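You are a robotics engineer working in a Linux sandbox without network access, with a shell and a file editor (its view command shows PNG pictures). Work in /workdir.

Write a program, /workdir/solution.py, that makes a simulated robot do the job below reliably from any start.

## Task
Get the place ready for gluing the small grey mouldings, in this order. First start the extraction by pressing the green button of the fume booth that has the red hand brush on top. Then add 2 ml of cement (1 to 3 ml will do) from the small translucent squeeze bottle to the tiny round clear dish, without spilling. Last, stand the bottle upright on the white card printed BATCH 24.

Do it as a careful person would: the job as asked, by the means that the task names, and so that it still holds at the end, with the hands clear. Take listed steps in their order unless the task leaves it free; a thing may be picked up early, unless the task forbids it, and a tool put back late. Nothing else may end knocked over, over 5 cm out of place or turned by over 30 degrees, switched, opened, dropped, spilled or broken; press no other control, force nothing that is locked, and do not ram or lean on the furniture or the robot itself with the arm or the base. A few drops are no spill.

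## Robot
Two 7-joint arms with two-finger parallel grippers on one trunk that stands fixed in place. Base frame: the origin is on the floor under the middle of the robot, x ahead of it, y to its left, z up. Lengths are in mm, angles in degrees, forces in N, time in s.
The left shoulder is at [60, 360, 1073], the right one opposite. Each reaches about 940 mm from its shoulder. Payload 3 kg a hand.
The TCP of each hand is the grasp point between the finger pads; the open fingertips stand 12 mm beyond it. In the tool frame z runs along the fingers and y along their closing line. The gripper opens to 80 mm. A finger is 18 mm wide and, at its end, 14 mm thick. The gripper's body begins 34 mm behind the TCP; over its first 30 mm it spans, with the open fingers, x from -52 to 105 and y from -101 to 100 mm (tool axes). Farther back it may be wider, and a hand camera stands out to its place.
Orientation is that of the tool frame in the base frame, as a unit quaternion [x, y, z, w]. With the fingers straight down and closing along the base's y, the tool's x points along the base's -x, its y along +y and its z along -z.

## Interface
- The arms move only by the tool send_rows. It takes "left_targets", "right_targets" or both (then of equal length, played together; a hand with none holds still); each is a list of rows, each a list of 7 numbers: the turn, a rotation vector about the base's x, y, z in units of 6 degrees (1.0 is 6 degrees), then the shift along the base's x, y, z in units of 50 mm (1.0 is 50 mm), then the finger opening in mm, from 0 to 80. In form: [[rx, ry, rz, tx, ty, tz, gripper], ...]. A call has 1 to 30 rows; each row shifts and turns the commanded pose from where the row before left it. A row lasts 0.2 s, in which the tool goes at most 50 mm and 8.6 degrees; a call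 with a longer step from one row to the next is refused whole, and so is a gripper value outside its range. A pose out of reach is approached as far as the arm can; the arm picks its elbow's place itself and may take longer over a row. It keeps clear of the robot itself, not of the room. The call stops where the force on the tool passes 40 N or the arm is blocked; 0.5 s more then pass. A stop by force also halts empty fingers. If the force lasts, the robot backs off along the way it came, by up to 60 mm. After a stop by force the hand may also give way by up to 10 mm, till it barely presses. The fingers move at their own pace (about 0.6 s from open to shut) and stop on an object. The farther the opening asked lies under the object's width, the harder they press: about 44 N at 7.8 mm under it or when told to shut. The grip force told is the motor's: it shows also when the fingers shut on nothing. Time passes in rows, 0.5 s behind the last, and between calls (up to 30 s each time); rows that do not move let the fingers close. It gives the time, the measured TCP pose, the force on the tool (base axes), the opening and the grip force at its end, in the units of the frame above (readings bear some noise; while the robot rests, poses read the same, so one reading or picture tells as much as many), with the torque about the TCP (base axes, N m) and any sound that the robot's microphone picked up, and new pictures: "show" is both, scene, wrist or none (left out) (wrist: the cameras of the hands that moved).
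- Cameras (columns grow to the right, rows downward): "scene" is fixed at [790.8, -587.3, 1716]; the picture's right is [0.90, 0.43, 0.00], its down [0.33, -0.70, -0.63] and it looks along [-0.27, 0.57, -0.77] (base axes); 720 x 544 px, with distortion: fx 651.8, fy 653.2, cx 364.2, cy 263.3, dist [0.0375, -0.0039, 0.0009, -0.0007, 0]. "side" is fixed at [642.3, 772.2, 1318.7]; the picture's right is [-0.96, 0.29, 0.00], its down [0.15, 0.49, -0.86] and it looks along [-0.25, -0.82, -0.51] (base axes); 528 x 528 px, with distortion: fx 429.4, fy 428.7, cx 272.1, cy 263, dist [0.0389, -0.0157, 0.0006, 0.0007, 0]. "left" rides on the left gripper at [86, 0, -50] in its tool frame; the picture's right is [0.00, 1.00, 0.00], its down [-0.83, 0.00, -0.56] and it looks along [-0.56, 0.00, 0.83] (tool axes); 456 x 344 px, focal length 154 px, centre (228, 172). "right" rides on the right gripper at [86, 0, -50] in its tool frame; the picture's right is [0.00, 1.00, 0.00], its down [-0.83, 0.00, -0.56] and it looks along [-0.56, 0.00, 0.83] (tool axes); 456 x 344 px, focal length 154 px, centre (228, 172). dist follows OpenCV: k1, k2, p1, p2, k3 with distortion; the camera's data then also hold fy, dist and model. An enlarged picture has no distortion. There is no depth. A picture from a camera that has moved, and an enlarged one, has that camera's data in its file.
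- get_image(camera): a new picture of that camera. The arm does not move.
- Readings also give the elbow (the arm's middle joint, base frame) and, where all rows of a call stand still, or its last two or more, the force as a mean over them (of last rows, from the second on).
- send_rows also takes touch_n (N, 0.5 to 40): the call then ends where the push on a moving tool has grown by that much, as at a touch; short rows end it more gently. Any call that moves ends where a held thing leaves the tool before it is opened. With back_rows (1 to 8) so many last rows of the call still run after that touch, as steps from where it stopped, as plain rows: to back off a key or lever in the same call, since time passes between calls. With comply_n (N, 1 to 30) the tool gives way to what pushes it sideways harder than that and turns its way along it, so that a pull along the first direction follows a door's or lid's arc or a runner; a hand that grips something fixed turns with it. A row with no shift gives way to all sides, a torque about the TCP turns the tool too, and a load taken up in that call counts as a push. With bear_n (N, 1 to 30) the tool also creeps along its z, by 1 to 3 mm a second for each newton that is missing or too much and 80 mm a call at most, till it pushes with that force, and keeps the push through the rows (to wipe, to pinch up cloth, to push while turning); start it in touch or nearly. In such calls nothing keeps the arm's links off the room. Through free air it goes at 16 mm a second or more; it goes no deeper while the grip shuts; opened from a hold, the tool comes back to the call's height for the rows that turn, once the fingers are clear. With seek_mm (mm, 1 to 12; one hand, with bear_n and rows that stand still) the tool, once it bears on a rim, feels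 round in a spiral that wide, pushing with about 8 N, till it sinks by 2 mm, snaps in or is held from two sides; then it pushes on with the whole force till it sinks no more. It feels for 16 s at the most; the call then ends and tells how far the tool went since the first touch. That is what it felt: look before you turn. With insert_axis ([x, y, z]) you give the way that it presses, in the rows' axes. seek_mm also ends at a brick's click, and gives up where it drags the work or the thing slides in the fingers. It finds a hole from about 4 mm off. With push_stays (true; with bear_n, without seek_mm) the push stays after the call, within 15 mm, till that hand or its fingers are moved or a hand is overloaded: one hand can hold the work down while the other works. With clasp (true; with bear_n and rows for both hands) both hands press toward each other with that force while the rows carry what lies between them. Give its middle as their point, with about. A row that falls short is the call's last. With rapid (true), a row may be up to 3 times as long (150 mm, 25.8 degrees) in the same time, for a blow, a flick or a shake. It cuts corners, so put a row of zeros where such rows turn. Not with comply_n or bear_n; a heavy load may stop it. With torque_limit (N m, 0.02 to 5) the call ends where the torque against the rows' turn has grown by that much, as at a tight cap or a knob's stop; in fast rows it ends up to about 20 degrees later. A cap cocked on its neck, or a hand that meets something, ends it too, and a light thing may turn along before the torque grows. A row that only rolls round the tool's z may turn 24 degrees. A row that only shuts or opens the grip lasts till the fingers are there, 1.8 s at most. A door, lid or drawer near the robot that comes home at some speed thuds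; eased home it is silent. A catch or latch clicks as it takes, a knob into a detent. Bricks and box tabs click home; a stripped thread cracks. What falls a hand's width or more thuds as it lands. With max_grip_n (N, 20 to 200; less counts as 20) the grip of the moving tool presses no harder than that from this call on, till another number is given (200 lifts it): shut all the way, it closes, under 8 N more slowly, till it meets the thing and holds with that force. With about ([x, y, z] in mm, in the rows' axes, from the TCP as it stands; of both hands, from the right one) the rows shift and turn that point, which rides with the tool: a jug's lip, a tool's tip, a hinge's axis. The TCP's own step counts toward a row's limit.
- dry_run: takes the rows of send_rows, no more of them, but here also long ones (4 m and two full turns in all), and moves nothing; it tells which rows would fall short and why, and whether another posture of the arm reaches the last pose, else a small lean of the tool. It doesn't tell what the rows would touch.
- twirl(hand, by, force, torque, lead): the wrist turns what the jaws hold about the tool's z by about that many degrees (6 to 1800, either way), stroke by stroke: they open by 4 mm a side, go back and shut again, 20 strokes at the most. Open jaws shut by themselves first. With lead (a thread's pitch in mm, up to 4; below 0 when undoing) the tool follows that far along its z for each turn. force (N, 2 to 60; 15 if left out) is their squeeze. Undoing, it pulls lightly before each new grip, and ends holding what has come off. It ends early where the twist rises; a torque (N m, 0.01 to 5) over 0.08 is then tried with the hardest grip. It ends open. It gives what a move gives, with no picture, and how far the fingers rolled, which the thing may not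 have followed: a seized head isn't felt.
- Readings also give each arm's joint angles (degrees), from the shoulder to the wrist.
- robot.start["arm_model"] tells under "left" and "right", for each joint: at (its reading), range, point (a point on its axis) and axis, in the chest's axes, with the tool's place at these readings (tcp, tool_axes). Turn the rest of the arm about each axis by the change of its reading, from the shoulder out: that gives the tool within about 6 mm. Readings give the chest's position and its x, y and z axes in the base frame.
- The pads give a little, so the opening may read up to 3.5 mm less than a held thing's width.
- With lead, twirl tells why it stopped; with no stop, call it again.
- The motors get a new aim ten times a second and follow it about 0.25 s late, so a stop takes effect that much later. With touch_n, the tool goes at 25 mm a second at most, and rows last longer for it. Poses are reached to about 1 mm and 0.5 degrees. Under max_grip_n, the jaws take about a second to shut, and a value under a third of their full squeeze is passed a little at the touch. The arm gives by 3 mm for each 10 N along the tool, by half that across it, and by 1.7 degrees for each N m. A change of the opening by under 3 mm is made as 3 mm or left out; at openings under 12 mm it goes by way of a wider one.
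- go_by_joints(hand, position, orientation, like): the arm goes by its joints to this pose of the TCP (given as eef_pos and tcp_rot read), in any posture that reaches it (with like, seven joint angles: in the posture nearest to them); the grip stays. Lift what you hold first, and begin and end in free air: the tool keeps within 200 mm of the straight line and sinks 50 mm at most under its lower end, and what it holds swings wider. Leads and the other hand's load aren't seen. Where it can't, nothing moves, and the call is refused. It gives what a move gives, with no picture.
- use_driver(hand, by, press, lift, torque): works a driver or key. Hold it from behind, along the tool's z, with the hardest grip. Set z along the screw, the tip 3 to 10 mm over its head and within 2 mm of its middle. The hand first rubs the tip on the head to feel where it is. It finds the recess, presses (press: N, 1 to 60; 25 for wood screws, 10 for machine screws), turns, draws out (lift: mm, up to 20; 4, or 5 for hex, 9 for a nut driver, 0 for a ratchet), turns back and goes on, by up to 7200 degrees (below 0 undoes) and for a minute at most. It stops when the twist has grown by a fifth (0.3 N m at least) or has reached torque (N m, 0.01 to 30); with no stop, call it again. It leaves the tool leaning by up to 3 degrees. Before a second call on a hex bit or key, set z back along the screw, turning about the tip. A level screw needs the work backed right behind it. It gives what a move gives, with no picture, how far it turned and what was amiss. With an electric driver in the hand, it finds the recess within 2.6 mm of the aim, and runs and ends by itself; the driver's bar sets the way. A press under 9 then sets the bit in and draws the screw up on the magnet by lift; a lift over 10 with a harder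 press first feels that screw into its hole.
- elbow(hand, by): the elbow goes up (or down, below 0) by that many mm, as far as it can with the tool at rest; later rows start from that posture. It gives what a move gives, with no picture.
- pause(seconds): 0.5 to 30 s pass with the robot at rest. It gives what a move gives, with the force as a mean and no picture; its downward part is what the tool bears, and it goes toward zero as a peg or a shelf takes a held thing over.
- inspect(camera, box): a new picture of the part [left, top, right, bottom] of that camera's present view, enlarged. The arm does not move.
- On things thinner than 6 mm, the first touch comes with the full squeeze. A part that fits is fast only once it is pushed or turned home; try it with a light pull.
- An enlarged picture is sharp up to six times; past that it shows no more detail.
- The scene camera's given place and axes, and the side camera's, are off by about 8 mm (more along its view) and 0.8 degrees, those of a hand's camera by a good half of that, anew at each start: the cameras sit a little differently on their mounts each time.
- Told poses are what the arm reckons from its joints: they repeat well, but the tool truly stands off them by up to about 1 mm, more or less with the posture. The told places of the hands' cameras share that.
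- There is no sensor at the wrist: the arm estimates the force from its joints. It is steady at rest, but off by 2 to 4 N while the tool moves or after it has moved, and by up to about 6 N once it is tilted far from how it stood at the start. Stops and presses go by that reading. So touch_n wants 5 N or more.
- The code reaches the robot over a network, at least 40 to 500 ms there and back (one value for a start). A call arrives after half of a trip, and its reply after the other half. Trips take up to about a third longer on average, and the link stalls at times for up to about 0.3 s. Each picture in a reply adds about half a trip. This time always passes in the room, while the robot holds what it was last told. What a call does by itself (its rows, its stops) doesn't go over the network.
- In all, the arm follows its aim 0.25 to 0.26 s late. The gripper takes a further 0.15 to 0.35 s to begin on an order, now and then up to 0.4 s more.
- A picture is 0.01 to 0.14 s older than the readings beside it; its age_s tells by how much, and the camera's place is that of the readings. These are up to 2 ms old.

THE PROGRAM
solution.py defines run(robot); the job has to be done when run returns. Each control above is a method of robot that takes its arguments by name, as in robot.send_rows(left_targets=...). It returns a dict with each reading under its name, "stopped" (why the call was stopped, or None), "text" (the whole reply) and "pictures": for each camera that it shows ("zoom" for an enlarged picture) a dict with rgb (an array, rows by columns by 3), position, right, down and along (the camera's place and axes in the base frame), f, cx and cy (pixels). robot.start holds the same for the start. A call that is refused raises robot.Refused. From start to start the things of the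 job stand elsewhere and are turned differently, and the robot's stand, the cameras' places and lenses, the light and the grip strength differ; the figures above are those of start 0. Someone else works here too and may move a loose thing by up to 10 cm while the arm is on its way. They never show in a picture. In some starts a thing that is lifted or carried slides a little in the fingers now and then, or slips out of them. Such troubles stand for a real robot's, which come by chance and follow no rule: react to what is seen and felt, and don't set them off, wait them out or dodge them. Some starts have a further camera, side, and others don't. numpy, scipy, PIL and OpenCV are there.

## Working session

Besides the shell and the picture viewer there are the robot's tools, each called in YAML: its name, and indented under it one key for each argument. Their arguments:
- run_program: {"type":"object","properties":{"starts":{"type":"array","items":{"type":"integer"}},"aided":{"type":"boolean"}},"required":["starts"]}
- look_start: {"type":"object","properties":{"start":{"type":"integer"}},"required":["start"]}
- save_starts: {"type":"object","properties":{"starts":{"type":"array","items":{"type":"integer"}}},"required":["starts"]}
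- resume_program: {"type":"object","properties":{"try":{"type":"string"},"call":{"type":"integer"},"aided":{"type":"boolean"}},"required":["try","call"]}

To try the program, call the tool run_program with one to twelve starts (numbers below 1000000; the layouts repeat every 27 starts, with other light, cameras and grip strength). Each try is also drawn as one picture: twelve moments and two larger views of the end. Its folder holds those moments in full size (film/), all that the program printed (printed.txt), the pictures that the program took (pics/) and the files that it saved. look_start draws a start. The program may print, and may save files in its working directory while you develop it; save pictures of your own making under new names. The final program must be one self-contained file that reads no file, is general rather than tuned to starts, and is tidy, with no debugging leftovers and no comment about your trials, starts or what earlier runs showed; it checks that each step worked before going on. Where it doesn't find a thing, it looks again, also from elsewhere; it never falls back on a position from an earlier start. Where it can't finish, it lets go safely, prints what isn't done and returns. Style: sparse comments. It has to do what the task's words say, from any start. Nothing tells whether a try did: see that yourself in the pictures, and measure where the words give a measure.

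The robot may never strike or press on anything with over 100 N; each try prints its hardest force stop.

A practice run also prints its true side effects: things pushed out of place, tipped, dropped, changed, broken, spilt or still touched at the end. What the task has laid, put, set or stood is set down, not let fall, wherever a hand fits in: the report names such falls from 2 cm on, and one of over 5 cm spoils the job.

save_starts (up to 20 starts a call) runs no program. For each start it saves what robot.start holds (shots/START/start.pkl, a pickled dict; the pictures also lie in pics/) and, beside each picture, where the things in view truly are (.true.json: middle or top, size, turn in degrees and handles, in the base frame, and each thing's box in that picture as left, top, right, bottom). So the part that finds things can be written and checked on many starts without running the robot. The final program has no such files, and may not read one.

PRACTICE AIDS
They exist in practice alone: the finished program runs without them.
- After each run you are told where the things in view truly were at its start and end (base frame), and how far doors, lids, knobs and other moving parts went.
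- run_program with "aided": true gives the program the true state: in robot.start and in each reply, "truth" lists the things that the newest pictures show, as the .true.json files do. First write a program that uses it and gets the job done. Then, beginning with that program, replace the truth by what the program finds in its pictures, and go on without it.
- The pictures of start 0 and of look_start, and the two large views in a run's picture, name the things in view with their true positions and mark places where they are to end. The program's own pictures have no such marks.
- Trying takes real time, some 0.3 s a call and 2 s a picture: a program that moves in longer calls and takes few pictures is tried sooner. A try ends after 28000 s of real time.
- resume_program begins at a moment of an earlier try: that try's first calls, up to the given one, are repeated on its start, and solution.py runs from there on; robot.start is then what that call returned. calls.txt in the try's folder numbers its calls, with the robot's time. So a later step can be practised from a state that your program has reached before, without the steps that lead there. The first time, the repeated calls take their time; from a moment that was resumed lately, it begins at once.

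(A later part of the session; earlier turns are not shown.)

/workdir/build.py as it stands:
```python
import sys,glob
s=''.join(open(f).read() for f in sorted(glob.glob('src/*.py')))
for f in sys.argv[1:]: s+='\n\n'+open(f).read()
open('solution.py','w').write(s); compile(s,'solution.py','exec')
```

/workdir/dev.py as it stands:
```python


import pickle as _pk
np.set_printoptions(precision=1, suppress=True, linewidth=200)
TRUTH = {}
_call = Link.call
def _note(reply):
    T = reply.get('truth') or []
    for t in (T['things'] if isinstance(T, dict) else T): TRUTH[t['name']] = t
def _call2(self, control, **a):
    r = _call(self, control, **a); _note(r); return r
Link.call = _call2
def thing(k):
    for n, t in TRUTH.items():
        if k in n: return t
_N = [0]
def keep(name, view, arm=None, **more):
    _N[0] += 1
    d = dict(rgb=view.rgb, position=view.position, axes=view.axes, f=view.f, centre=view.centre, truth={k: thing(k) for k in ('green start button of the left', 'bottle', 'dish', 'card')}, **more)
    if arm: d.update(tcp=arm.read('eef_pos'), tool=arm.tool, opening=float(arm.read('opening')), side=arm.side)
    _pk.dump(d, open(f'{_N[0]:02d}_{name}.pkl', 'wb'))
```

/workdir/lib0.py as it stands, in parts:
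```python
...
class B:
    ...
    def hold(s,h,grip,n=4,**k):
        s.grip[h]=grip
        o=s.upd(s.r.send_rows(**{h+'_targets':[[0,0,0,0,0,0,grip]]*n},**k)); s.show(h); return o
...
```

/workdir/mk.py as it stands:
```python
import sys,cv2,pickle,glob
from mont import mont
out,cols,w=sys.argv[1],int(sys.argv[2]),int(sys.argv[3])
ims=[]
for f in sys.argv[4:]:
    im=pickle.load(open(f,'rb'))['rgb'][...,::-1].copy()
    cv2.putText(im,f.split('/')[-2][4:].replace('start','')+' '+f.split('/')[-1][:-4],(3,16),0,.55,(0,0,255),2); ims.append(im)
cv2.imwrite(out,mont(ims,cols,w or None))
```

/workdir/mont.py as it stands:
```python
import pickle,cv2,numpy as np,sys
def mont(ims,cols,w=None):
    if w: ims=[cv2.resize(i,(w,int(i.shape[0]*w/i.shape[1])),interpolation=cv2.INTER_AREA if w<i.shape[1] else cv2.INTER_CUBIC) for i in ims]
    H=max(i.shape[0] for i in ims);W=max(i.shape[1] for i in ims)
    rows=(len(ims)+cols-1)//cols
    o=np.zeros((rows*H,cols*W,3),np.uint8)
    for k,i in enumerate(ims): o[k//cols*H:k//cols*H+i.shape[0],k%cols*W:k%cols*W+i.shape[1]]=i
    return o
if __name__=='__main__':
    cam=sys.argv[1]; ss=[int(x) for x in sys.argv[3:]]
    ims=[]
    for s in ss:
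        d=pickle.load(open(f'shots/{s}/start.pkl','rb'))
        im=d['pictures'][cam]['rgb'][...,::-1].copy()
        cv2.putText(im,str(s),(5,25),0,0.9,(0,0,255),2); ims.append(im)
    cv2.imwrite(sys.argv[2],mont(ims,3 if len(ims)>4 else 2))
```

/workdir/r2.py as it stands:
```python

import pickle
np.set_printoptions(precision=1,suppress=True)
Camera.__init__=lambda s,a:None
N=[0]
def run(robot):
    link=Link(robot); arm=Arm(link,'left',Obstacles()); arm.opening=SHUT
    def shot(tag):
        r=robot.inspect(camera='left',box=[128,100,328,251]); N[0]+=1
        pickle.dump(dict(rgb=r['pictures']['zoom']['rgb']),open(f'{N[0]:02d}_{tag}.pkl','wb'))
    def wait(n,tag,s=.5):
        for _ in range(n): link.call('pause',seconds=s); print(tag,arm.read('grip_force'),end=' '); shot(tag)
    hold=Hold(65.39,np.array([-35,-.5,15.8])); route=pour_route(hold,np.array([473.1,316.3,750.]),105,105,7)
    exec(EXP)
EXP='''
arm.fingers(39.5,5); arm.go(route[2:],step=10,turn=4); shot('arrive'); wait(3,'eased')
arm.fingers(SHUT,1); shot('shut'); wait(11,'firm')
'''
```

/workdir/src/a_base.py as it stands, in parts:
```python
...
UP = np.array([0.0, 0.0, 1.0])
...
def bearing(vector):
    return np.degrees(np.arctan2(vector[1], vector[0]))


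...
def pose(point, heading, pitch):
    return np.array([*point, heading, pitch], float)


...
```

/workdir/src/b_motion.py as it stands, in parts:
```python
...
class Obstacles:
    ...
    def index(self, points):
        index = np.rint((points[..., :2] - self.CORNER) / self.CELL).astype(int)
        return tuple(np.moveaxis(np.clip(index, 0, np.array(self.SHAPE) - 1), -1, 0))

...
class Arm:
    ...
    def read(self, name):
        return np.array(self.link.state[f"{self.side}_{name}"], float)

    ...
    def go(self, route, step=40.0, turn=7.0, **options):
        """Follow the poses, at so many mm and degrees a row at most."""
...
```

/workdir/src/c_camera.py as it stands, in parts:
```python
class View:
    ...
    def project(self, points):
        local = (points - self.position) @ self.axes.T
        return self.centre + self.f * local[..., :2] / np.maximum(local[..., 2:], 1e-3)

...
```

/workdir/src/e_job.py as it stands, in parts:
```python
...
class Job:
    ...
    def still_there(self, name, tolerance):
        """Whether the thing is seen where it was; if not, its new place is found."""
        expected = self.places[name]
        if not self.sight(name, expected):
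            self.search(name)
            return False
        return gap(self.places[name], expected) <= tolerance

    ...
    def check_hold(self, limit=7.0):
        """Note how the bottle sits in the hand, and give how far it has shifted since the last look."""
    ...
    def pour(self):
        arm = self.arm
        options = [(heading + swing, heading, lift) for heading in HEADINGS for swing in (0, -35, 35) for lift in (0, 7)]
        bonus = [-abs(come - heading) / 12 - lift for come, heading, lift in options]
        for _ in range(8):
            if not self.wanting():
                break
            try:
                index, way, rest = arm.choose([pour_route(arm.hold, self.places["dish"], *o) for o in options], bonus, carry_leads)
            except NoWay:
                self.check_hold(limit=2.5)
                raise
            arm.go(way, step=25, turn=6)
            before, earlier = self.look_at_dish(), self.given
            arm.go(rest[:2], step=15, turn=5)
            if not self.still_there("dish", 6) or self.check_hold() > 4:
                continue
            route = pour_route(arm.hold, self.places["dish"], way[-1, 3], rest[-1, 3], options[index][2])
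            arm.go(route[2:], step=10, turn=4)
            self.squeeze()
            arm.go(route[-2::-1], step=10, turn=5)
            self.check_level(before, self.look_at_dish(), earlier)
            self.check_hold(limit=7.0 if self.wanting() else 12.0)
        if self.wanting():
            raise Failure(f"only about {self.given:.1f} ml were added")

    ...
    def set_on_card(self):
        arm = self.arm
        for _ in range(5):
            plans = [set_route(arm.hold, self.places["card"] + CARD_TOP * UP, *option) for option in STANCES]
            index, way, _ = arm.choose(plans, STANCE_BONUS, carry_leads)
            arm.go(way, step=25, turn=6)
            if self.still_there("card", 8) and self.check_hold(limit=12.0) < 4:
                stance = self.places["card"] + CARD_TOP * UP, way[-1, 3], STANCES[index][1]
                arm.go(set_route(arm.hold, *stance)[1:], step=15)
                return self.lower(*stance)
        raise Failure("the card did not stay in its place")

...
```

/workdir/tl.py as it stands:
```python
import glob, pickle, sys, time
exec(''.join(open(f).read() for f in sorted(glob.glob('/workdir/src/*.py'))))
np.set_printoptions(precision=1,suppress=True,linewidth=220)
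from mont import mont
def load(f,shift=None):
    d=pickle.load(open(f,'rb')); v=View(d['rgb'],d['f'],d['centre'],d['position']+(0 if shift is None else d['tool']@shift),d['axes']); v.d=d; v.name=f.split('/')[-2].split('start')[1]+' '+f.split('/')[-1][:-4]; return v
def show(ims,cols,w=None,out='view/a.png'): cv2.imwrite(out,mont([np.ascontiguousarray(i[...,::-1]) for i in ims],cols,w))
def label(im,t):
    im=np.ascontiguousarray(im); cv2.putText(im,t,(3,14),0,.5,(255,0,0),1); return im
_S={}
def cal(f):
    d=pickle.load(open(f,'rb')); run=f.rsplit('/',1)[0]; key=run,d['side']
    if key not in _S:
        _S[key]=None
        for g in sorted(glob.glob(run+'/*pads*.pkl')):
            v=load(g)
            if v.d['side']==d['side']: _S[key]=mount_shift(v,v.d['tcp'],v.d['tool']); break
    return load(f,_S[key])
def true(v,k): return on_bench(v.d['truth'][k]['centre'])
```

View /workdir/view/a.png

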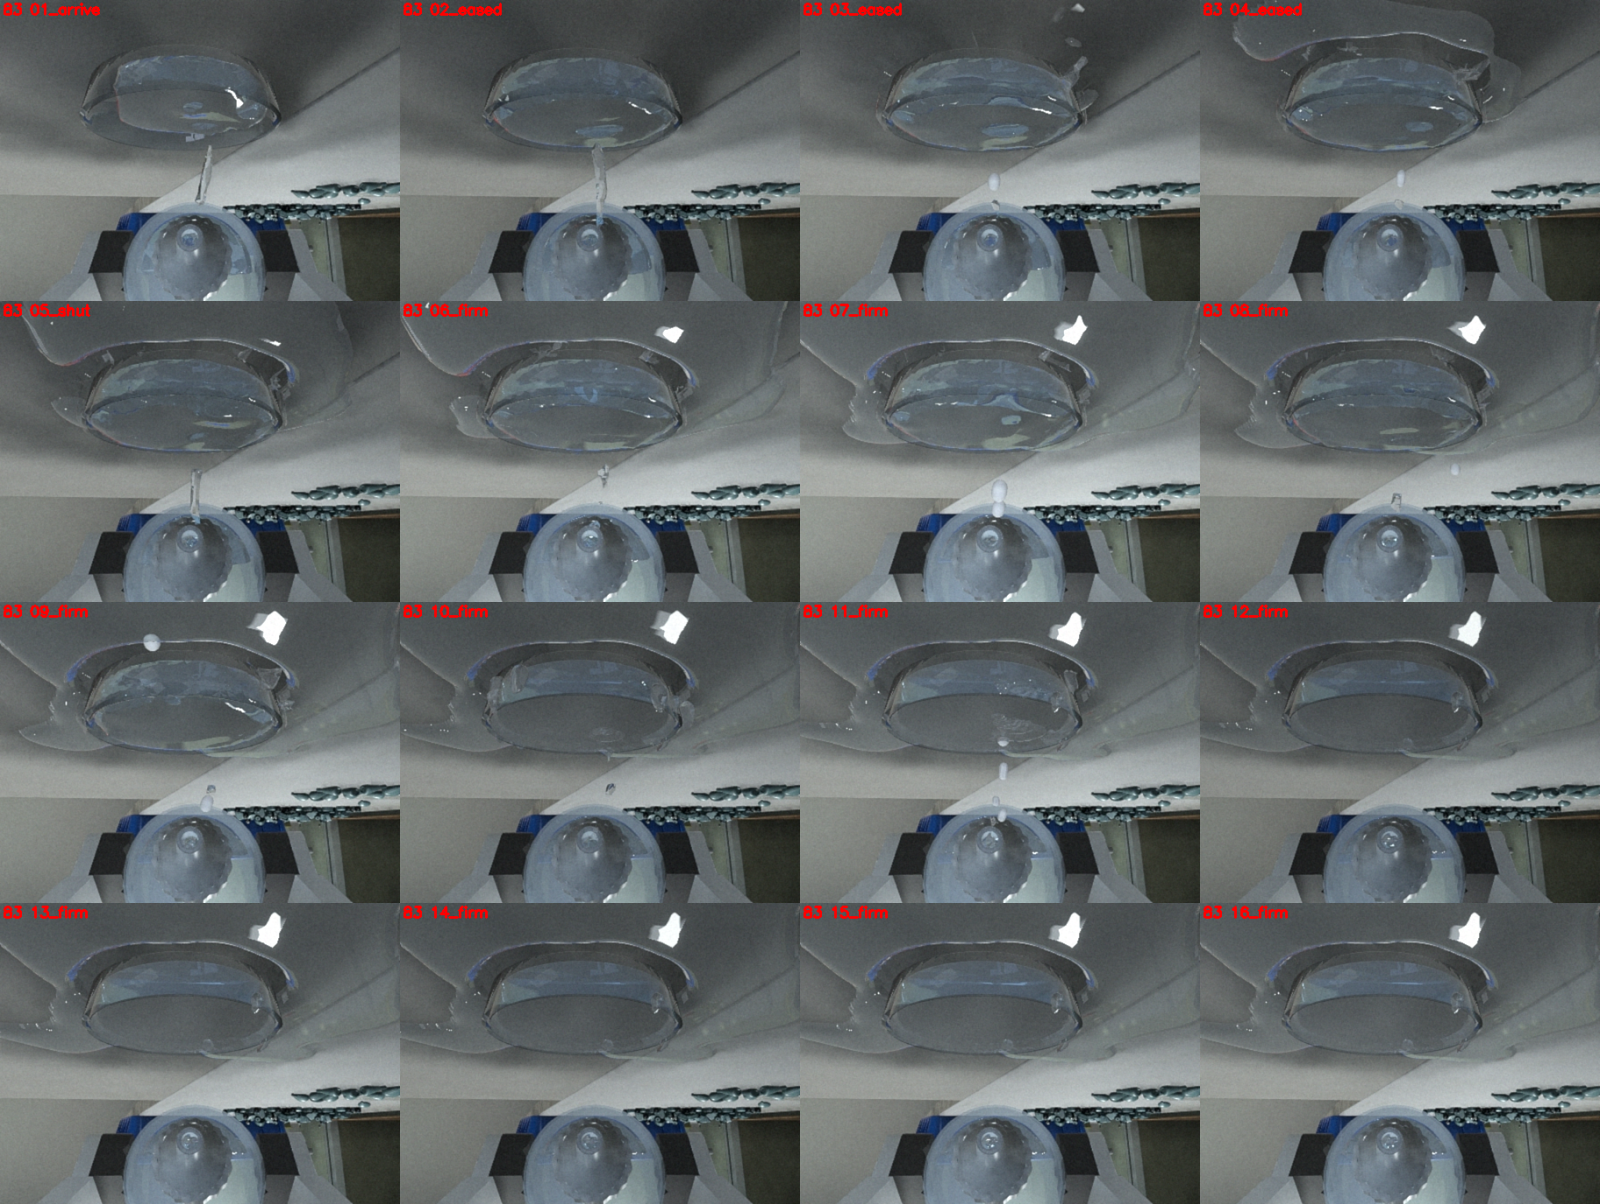

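```bash
cd /workdir
python build.py dev.py x4.py
```

```text
(no output)
```

run_program:
  starts: [83]
  aided: true

```text
start 83: the program ran to its end; ended at 262 s after 157 calls; force stops 0; side effects: spilled 14 ml or g; batch card was pushed out of place; something was spilt; picture: runs/027_start83/film.png
truly, at the start (base frame, mm): green start button of the left fume booth middle [844.0, -213.0, 898.0], slid to -0.0 (shut 0.0, open 4.0); squeeze bottle of plastic cement middle [562.0, 254.0, 791.0], turned 67.0 degrees; clear cement dish middle [473.0, 316.0, 753.0], turned -9.0 degrees; batch card middle [364.0, 299.0, 751.0], turned 97.0 degrees; cone peg middle [586.0, 204.0, 752.0], turned 150.0 degrees; cone peg middle [606.0, 220.0, 752.0], turned -70.0 degrees; cone peg middle [602.0, 201.0, 752.0], turned 160.0 degrees; cone peg middle [620.0, 221.0, 752.0], turned 10.0 degrees; cone peg middle [594.0, 187.0, 752.0], turned -30.0 degrees; plain-headed moulding middle [650.0, 277.0, 754.0], turned -65.0 degrees; cone peg middle [586.0, 173.0, 752.0], turned 70.0 degrees; small moulding middle [661.0, 351.0, 752.0], turned -90.0 degrees; cone peg middle [615.0, 195.0, 752.0], turned -10.0 degrees; cone peg middle [632.0, 208.0, 752.0], turned -120.0 degrees; cone peg middle [607.0, 181.0, 752.0], turned 25.0 degrees; small moulding middle [674.0, 333.0, 752.0], turned -40.0 degrees
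truly, at the end (base frame, mm): green start button of the left fume booth middle [844.0, -213.0, 898.0], slid to -0.0 (shut 0.0, open 4.0); squeeze bottle of plastic cement middle [358.0, 255.0, 793.0], turned -93.0 degrees; clear cement dish middle [473.0, 316.0, 753.0], turned -9.0 degrees; batch card middle [325.0, 336.0, 751.0], turned 96.0 degrees
truly, parts that move: green start button of the left fume booth slides from 0 (shut) to 4 (open) mm: -0 at the start, -0 to 3.7 on the way, -0 at the end; red stop button of the left fume booth slides from 0 (shut) to 4 (open) mm: -0 at the start, -0 to -0 on the way, -0 at the end; fan speed knob of the left fume booth turns from 0 (shut) to 120 (open) degrees: 0 at the start, 0 to 0 on the way, 0 at the end
survey| 40 b 0.34 e0.1 | 45 c 0.73 e0.3 | 51 d 0.57 e0.3 | 55 b 0.31 e0.5 | h0.5| 18.3 (15.4) 18.6 (11.6) 18.6 (18.8) 18.1 (11.9) 18.3 (15.3) 18.6 h1.1| EXC the bottle slipped out of the fingers [492.1 245.4 810.2 105.   31.2] 10.5| survey| 110 b 0.40 e0.5 | 114 b 0.31 e0.3 | h1.3| 19.2 (18.4) 19.2 (15.2) 19.2 (12.3) 18.2 h18.1 p66 [-51.4  -0.6  24.2]| ASIDE| touch 0.4| 140 b 0.33 e0.2 | 142 b 0.33 e0.3 | h0.7| 17.6 (17.5) 18.2 (12.3) 18.5 (11.6) 18.0 (15.2) 18.7 (11.8) 18.7 h0.7| 178 d 0.58 e0.3 | h0.3| 
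SQ h1.2| (11.9) 18.9 h1.2| (19.1) 18.8 h1.3| (11.4) 19.1 h1.2| given 1.83/1.9| LV 4.8 None None| h1.3| 219 c 0.57 e16.9 d17| 223 c 0.57 e17.6 d16| 226 c 0.55 e17.0 d17| 230 c 0.55 e17.6 d16| 234 c 0.56 e17.1 d15| Not done: standing the bottle on the card; the card did not stay in its place.
ASIDE| touch 22.4| touch 22.7| 244 b NO 0.20 e0.9 | survey| 257 b 0.22 e1.1 |
```

```bash
cd /workdir && python - <<'E'
from tl import *
ims=[]
for f in sorted(glob.glob('runs/027_start83/*_card.pkl'))+sorted(glob.glob('runs/027_start83/*_bottle.pkl'))[-2:]:
    v=load(f); im=v.rgb.copy(); d=v.d
    for p,c in ((d['place'],(255,0,0)),(true(v,'card'),(0,255,0)),(d['near'],(0,0,255))): cv2.circle(im,tuple(v.project(p).astype(int)),3,c,-1)
    print(v.name,d['place'],d['truth']['card']['centre'],d['truth']['card']['yaw'],d['tcp'],d['truth']['bottle']['centre'])
    ims.append(label(im,v.name))
show(ims,4)
E
```

```text
83 04_card [363.7 298.9 750. ] [364.0, 299.0, 751.0] 97.0 [454.6 297.7 854.1] [562.0, 254.0, 791.0]
83 30_card [351.7 310.6 750. ] [355.0, 294.0, 759.0] 96.0 [385.  221.1 810.7] [386.0, 217.0, 792.0]
83 31_card [338.8 320.3 750. ] [342.0, 303.0, 759.0] 97.0 [373.2 231.3 811.3] [375.0, 227.0, 792.0]
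83 32_card [326.2 331.7 750. ] [329.0, 315.0, 759.0] 97.0 [360.5 242.6 811.6] [362.0, 238.0, 792.0]
83 33_card [314.9 343.5 750. ] [317.0, 326.0, 759.0] 96.0 [347.9 253.5 811.5] [349.0, 249.0, 792.0]
83 34_card [304.1 353.9 750. ] [307.0, 337.0, 759.0] 95.0 [336.9 264.5 811.4] [338.0, 260.0, 792.0]
83 35_bottle [358.1 254.1 750. ] [325.0, 336.0, 751.0] 96.0 [382.6 165.4 850.9] [358.0, 255.0, 793.0]
83 38_bottle [357.9 253.9 750. ] [325.0, 336.0, 751.0] 96.0 [469.2 254.7 931. ] [358.0, 255.0, 793.0]
```

View /workdir/view/a.png

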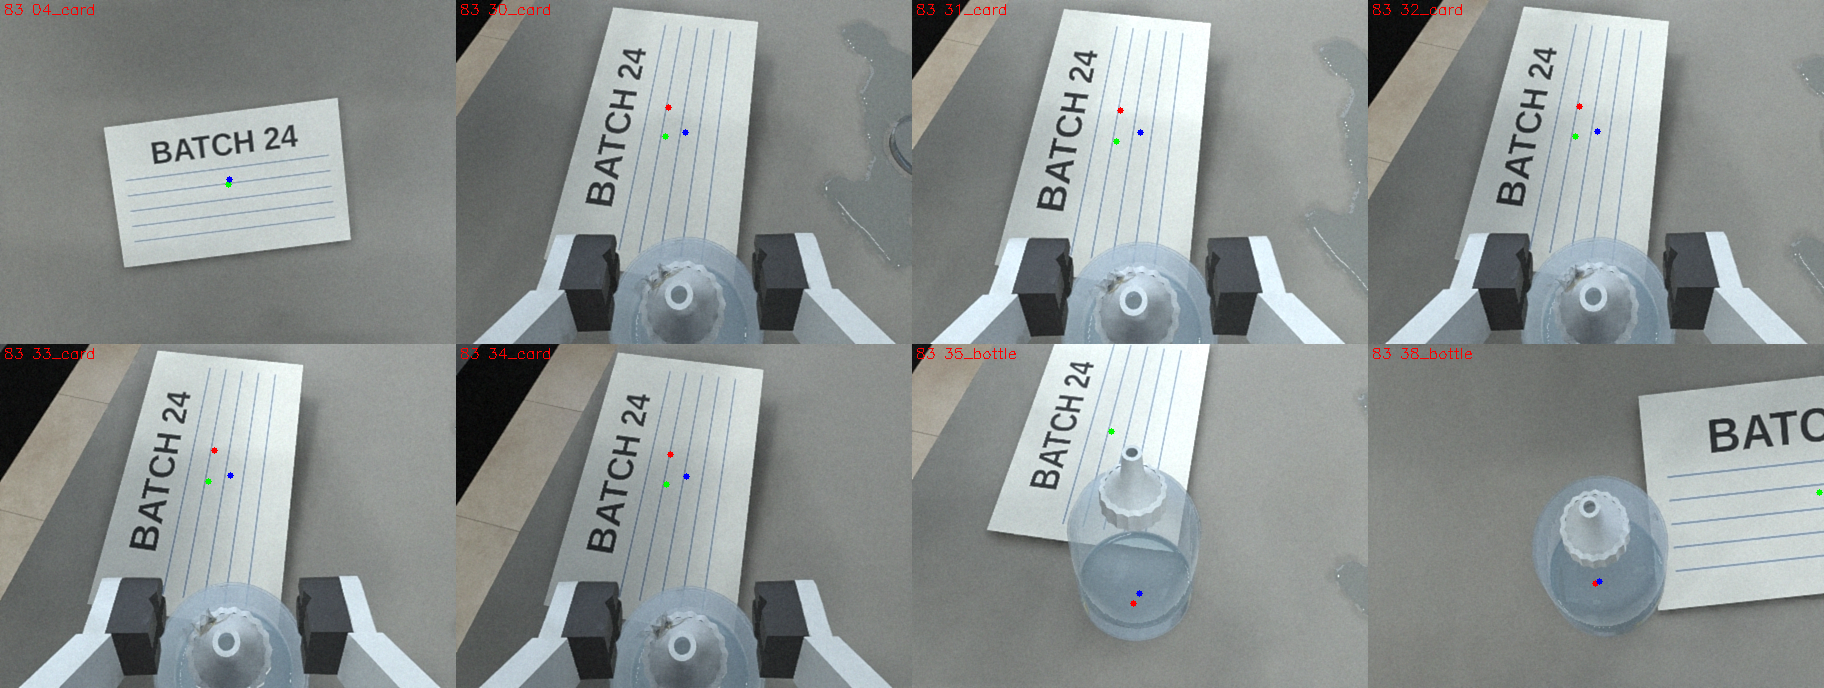

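```bash
cd /workdir
python - <<'E'
p='src/e_job.py'; s=open(p).read()
s=s.replace('if not self.still_there("dish", 6) or self.check_hold() > 4:','if self.check_hold() > 4 or not self.still_there("dish", 6):')
s=s.replace('if self.still_there("card", 8) and self.check_hold(limit=12.0) < 4:','if self.check_hold(limit=12.0) < 4 and self.still_there("card", 8):')
open(p,'w').write(s)
E
python build.py dev.py x4.py
```

```text
(no output)
```

run_program:
  starts: [56,110]
  aided: true

```text
start 56: the program ran to its end; ended at 148 s after 82 calls; force stops 0; side effects: none; picture: runs/028_start56/film.png
truly, at the start (base frame, mm): green start button of the left fume booth middle [844.0, -213.0, 898.0], slid to -0.0 (shut 0.0, open 4.0); squeeze bottle of plastic cement middle [562.0, 254.0, 791.0], turned 67.0 degrees; clear cement dish middle [473.0, 316.0, 753.0], turned -9.0 degrees; batch card middle [364.0, 299.0, 751.0], turned 97.0 degrees; red stop button of the left fume booth middle [844.0, -219.0, 985.0], slid to -0.0 (shut 0.0, open 4.0); plain-headed moulding middle [650.0, 277.0, 754.0], turned -65.0 degrees; small moulding middle [661.0, 351.0, 752.0], turned -90.0 degrees; cone peg middle [606.0, 220.0, 752.0], turned -70.0 degrees; small moulding middle [674.0, 333.0, 752.0], turned -40.0 degrees; cone peg middle [586.0, 204.0, 752.0], turned 150.0 degrees; cone peg middle [620.0, 221.0, 752.0], turned 10.0 degrees; cone peg middle [602.0, 201.0, 752.0], turned 160.0 degrees; sheet of paper with paint spots middle [908.0, 405.0, 1060.0], its own corners [[854.0, 456.0, 1060.0], [862.0, 346.0, 1060.0], [962.0, 353.0, 1060.0], [954.0, 463.0, 1060.0]], 100% lying open; cone peg middle [632.0, 208.0, 752.0], turned -120.0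 degrees; cone peg middle [594.0, 187.0, 752.0], turned -30.0 degrees; cone peg middle [615.0, 195.0, 752.0], turned -10.0 degrees
truly, at the end (base frame, mm): green start button of the left fume booth middle [844.0, -213.0, 898.0], slid to -0.0 (shut 0.0, open 4.0); squeeze bottle of plastic cement middle [364.0, 299.0, 794.0], turned -101.0 degrees; clear cement dish middle [473.0, 316.0, 753.0], turned -9.0 degrees; batch card middle [364.0, 299.0, 751.0], turned 97.0 degrees
truly, parts that move: green start button of the left fume booth slides from 0 (shut) to 4 (open) mm: -0 at the start, -0 to 3.6 on the way, -0 at the end; red stop button of the left fume booth slides from 0 (shut) to 4 (open) mm: -0 at the start, -0 to -0 on the way, -0 at the end; fan speed knob of the left fume booth turns from 0 (shut) to 120 (open) degrees: 0 at the start, 0 to 0 on the way, 0 at the end
survey| 39 b 0.39 e1.0 | 44 c 0.73 e0.3 | 49 d 0.73 e0.7 | 54 b 0.36 e0.3 | h1.0| 18.2 (9.4) 18.7 (11.2) 18.3 (13.9) 17.9 (14.4) 17.8 (12.2) 18.3 h0.5| h0.1| 95 d 0.72 e0.2 | 
SQ h1.1| (11.1) 18.2 h1.0| (14.2) 18.1 h1.3| (13.6) 18.2 h1.0| given 1.94/1.9| LV 4.1 8.3 3.05| h1.1| h0.1| 134 c 0.58 e0.2 | touch 0.1| 144 b 0.36 e0.6 | Done: the extraction is on, about 1.9 ml were added, and the bottle stands on the card.

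start 110: the program ran to its end; ended at 285 s after 163 calls; force stops 0; side effects: glue bottle tipped; spilled 14 ml or g; something was spilt; picture: runs/028_start110/film.png
truly, at the start (base frame, mm): green start button of the left fume booth middle [844.0, -213.0, 898.0], slid to -0.0 (shut 0.0, open 4.0); squeeze bottle of plastic cement middle [562.0, 254.0, 791.0], turned 67.0 degrees; clear cement dish middle [473.0, 316.0, 753.0], turned -9.0 degrees; batch card middle [364.0, 299.0, 751.0], turned 97.0 degrees; cone peg middle [586.0, 204.0, 752.0], turned 150.0 degrees; cone peg middle [606.0, 220.0, 752.0], turned -70.0 degrees; cone peg middle [602.0, 201.0, 752.0], turned 160.0 degrees; cone peg middle [594.0, 187.0, 752.0], turned -30.0 degrees; cone peg middle [586.0, 173.0, 752.0], turned 70.0 degrees; cone peg middle [620.0, 221.0, 752.0], turned 10.0 degrees; cone peg middle [615.0, 195.0, 752.0], turned -10.0 degrees; cone peg middle [607.0, 181.0, 752.0], turned 25.0 degrees; cone peg middle [632.0, 208.0, 752.0], turned -120.0 degrees; plain-headed moulding middle [650.0, 277.0, 754.0], turned -65.0 degrees; cone peg middle [609.0, 163.0, 752.0], turned -140.0 degrees; cone peg middle [630.0, 192.0, 752.0], turned 110.0 degrees
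truly, at the end (base frame, mm): green start button of the left fume booth middle [844.0, -213.0, 898.0], slid to -0.0 (shut 0.0, open 4.0); squeeze bottle of plastic cement middle [366.0, 300.0, 773.0], turned -171.0 degrees; clear cement dish middle [473.0, 316.0, 753.0], turned -9.0 degrees; batch card middle [368.0, 269.0, 751.0], turned 97.0 degrees
truly, parts that move: green start button of the left fume booth slides from 0 (shut) to 4 (open) mm: -0 at the start, -0 to 3.6 on the way, -0 at the end; red stop button of the left fume booth slides from 0 (shut) to 4 (open) mm: -0 at the start, -0 to -0 on the way, -0 at the end; fan speed knob of the left fume booth turns from 0 (shut) to 120 (open) degrees: 0 at the start, 0 to 0 on the way, 0 at the end; thumb key of the lighter slides from 0 (shut) to 5 (open) mm: -0 at the start, -0 to -0 on the way, -0 at the end
survey| 46 b 0.42 e1.3 | 51 c 0.69 e0.9 | 58 d 0.78 e1.3 | 63 b 0.38 e0.3 | h1.2| 18.8 (14.8) 18.3 (12.2) 17.8 h0.6| EXC the bottle slipped out of the fingers [490.9 246.5 809.3 104.9  31.2] 17.5| survey| 113 b 0.45 e0.8 | 117 b 0.45 e0.3 | h1.0| 17.4 (12.6) 17.4 h0.7| h0.1| 140 d 0.75 e1.4 | 
SQ h0.5| (12.0) 17.8 h NO| (12.5) 17.6 h0.6| (15.3) 17.5 h0.7| (12.7) 18.4 h0.3| given 2.32/1.9| LV 5.6 None None| h0.2| h0.3| 192 c 0.57 e0.6 | touch 6.1| touch 6.2| 203 b NO 0.11 e30.7 d30| survey| 219 b NO 0.15 e457.7 d20| 223 b NO 0.18 e149.6 d23| 229 b NO 0.11 e471.4 d29| survey| 246 b NO 0.16 e286.1 d38| 250 b NO 0.21 e208.2 d27| 253 b NO 0.19 e256.9 d29| survey| 274 b NO 0.19 e268.6 d25| 276 b NO 0.17 e260.9 d17| 280 b NO 0.10 e141.1 d40| Not done: standing the bottle on the card; the bottle was not found.
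```

View /workdir/runs/028_start110/film.png

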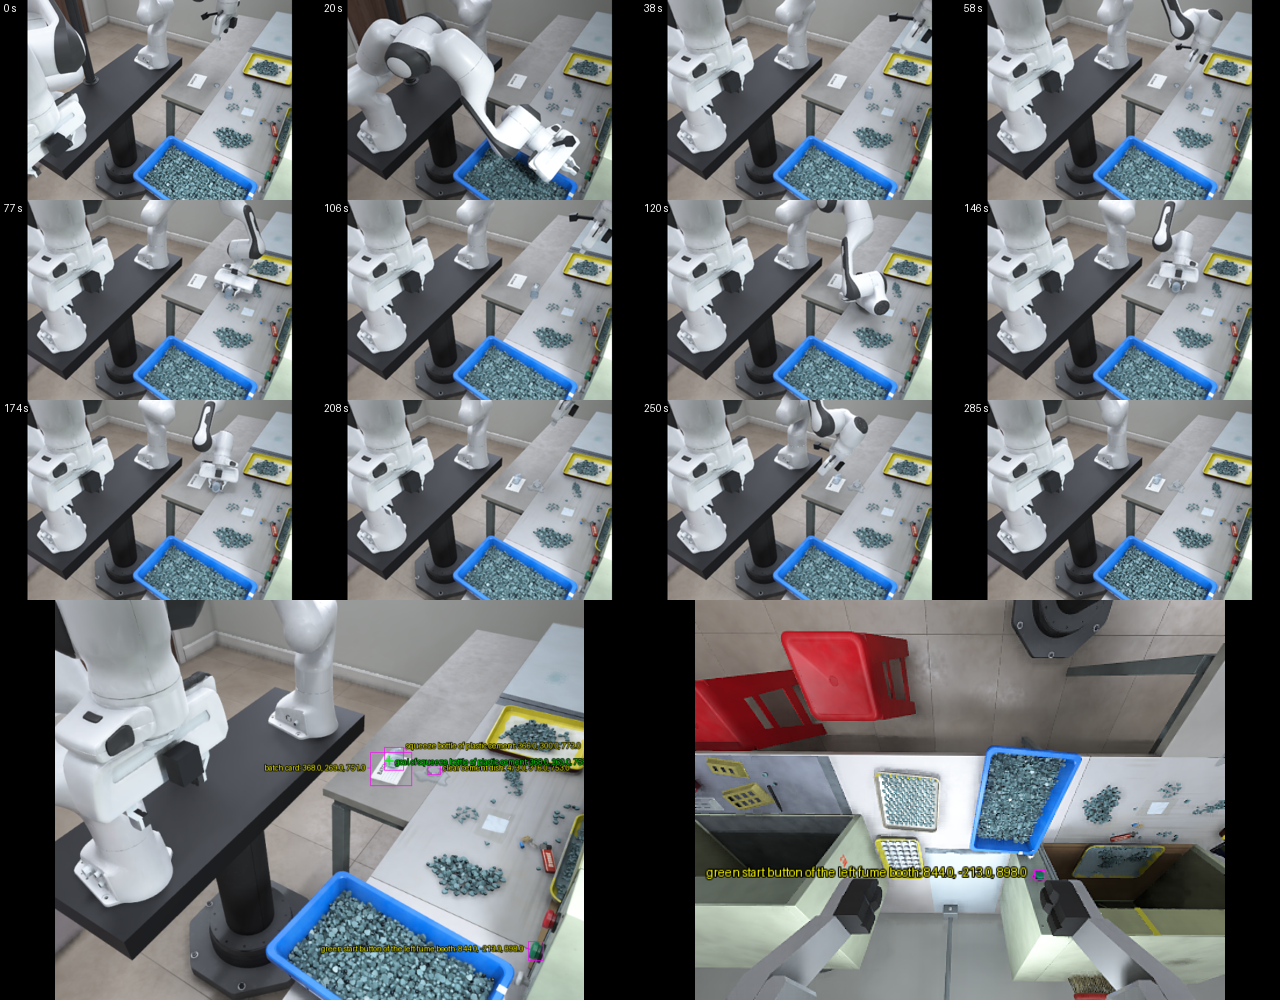

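```bash
cd /workdir
python - <<'E'
from tl import *
for f in sorted(glob.glob('runs/028_start110/*.pkl'))[5:27]:
    d=load(f).d; x,y,z=d['tool'].T; b=d['truth']['bottle']; c=d['truth']['card']
    print(f.split('/')[-1][:-4],d['tcp'],'%.0f %.0f'%(bearing([-y[1],y[0]]),np.degrees(np.arctan2(x[2],-z[2]))),b['centre'],b['yaw'],b['tilt'],c['centre'],d['opening'])
E
```

```text
06_bottle [561.3 355.5 828.4] -90 66 [562.0, 254.0, 791.0] 67.0 0 [364.0, 299.0, 751.0] 80.0
07_hold [561.9 254.1 787.9] -90 66 [562.0, 254.0, 791.0] 67.0 0 [364.0, 299.0, 751.0] 80.0
08_hold [561.8 254.2 807.4] -90 66 [562.0, 254.0, 811.0] 67.0 0 [364.0, 299.0, 751.0] 40.9
09_survey [ 686.9  157.9 1135.5] 180 17 [497.0, 223.0, 791.0] -90.0 0 [364.0, 299.0, 751.0] 80.0
10_survey [ 686.9  157.9 1135.5] 180 17 [497.0, 223.0, 791.0] -90.0 0 [364.0, 299.0, 751.0] 80.0
11_bottle [612.6 222.3 947.4] 180 30 [497.0, 223.0, 791.0] -90.0 0 [364.0, 299.0, 751.0] 80.0
12_bottle [567.4 153.  828.2] 135 66 [497.0, 223.0, 791.0] -90.0 0 [364.0, 299.0, 751.0] 80.0
13_hold [497.1 223.3 788. ] 135 66 [497.0, 223.0, 791.0] -90.0 0 [364.0, 299.0, 751.0] 80.0
14_hold [497.1 223.3 807.4] 135 66 [497.0, 223.0, 812.0] -90.0 0 [364.0, 299.0, 751.0] 41.4
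15_hold [483.4 280.6 810.3] 105 28 [482.0, 283.0, 814.0] -126.0 38 [364.0, 299.0, 751.0] 41.4
16_dish [483.4 280.6 810.3] 105 28 [482.0, 283.0, 814.0] -126.0 38 [364.0, 299.0, 751.0] 41.4
17_pour [488.8 263.6 787.6] 105 -40 [487.0, 268.0, 787.0] 179.0 106 [364.0, 299.0, 751.0] 41.4
18_hold [488.8 263.6 787.6] 105 -40 [487.0, 268.0, 787.0] 179.0 106 [364.0, 299.0, 751.0] 41.4
19_hold [488.7 263.8 787.4] 105 -40 [487.0, 268.0, 786.0] 179.0 106 [364.0, 299.0, 751.0] 41.4
20_hold [488.7 263.8 787.3] 105 -40 [487.0, 268.0, 786.0] 179.0 106 [364.0, 299.0, 751.0] 41.4
21_hold [488.7 263.8 787.2] 105 -40 [487.0, 268.0, 786.0] 179.0 106 [364.0, 299.0, 751.0] 41.4
22_hold [488.7 263.8 787.1] 105 -40 [487.0, 268.0, 786.0] 179.0 106 [364.0, 299.0, 751.0] 41.4
23_poured [488.7 263.8 787.1] 105 -40 [487.0, 268.0, 786.0] 179.0 106 [364.0, 299.0, 751.0] 41.4
24_before [496.3 234.6 808.1] 105 66 [496.0, 234.0, 812.0] -120.0 0 [364.0, 299.0, 751.0] 41.4
25_afterwards [496.3 234.6 808.1] 105 66 [496.0, 234.0, 812.0] -120.0 0 [364.0, 299.0, 751.0] 41.4
26_hold [496.3 234.6 808.1] 105 66 [496.0, 234.0, 812.0] -120.0 0 [364.0, 299.0, 751.0] 41.4
27_hold [384.  223.  809.2] 105 66 [384.0, 223.0, 813.0] -120.0 0 [364.0, 299.0, 751.0] 41.4
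```

```bash
cd /workdir && python - <<'E'
s=open('r2.py').read(); s=s[:s.index("EXP='''")]
s=s.replace("box=[128,100,328,251]","box=[168,160,288,250]")
open('r2base.py','w').write(s)
open('r2.py','w').write(s+'''EXP="""
tip=np.array([500.,300.,750+60])
for h in (150,60,90,120,105):
    arm.go([hold.pose(tip+40*UP,arm.pose[3],38,83),hold.pose(tip+40*UP,h,38,83),hold.pose(tip,h,75,83)],step=15,turn=6)
    arm.go([hold.pose(tip,h,106,83)],step=10,turn=4); shot('h%d'%h); wait(1,'h%d'%h); print(arm.read('joint angles'))
    arm.go([hold.pose(tip,h,75,83)],step=10,turn=8)
"""
''')
E
python build.py r2.py
```

```text
(no output)
```

resume_program:
  try: "023_start83"
  call: 54

```text
start 83: the program ran to its end; ended at 144 s after 30 calls; force stops 0; side effects: glue bottle tipped; harm booked: pinch n (glue bottle, law squeeze: 0.0 to 17.7); glue bottle is still touched; picture: runs/029_start83/film.png
truly, at the start (base frame, mm): green start button of the left fume booth middle [844.0, -213.0, 898.0], slid to -0.0 (shut 0.0, open 4.0); squeeze bottle of plastic cement middle [562.0, 254.0, 791.0], turned 67.0 degrees; clear cement dish middle [473.0, 316.0, 753.0], turned -9.0 degrees; batch card middle [364.0, 299.0, 751.0], turned 97.0 degrees; cone peg middle [586.0, 204.0, 752.0], turned 150.0 degrees; cone peg middle [606.0, 220.0, 752.0], turned -70.0 degrees; cone peg middle [602.0, 201.0, 752.0], turned 160.0 degrees; cone peg middle [620.0, 221.0, 752.0], turned 10.0 degrees; cone peg middle [594.0, 187.0, 752.0], turned -30.0 degrees; plain-headed moulding middle [650.0, 277.0, 754.0], turned -65.0 degrees; cone peg middle [586.0, 173.0, 752.0], turned 70.0 degrees; small moulding middle [661.0, 351.0, 752.0], turned -90.0 degrees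; cone peg middle [615.0, 195.0, 752.0], turned -10.0 degrees; cone peg middle [632.0, 208.0, 752.0], turned -120.0 degrees; cone peg middle [607.0, 181.0, 752.0], turned 25.0 degrees; small moulding middle [674.0, 333.0, 752.0], turned -40.0 degrees
truly, at the end (base frame, mm): green start button of the left fume booth middle [844.0, -213.0, 898.0], slid to -0.0 (shut 0.0, open 4.0); squeeze bottle of plastic cement middle [511.0, 260.0, 798.0], turned -145.0 degrees; clear cement dish middle [473.0, 316.0, 753.0], turned -9.0 degrees; batch card middle [364.0, 299.0, 751.0], turned 97.0 degrees; cone peg middle [586.0, 204.0, 752.0], turned 150.0 degrees; cone peg middle [606.0, 220.0, 752.0], turned -70.0 degrees; cone peg middle [602.0, 201.0, 752.0], turned 160.0 degrees; cone peg middle [594.0, 187.0, 752.0], turned -30.0 degrees; cone peg middle [586.0, 173.0, 752.0], turned 70.0 degrees; cone peg middle [620.0, 221.0, 752.0], turned 10.0 degrees; cone peg middle [615.0, 195.0, 752.0], turned -10.0 degrees; cone peg middle [607.0, 181.0, 752.0], turned 25.0 degrees; cone peg middle [632.0, 208.0, 752.0], turned -120.0 degrees; cone peg middle [609.0, 163.0, 752.0], turned -140.0 degrees; cone peg middle [630.0, 192.0, 752.0], turned 110.0 degrees; plain-headed moulding middle [650.0, 277.0, 754.0], turned -65.0 degrees
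truly, parts that move: green start button of the left fume booth slides from 0 (shut) to 4 (open) mm: -0 at the start, -0 to -0 on the way, -0 at the end
h150 18.3 [  35.1   18.7  -23.1  140.4  137.2   24.2 -147.9]
h60 18.5 [  -5.9   19.6    7.7  135.6   40.9   54.5 -151.6]
h90 18.4 [  -4.6   17.2    8.2  140.9   66.2   42.1 -145.3]
h120 17.5 [  -3.6   16.5   11.5  142.3  100.1   28.9 -147.8]
h105 18.3 [ -11.6   16.9   17.2  142.4   79.7   33.8 -144.3]
```

```bash
cd /workdir && python mk.py view/a.png 6 300 runs/029_start83/*.pkl
```

```text
(no output)
```

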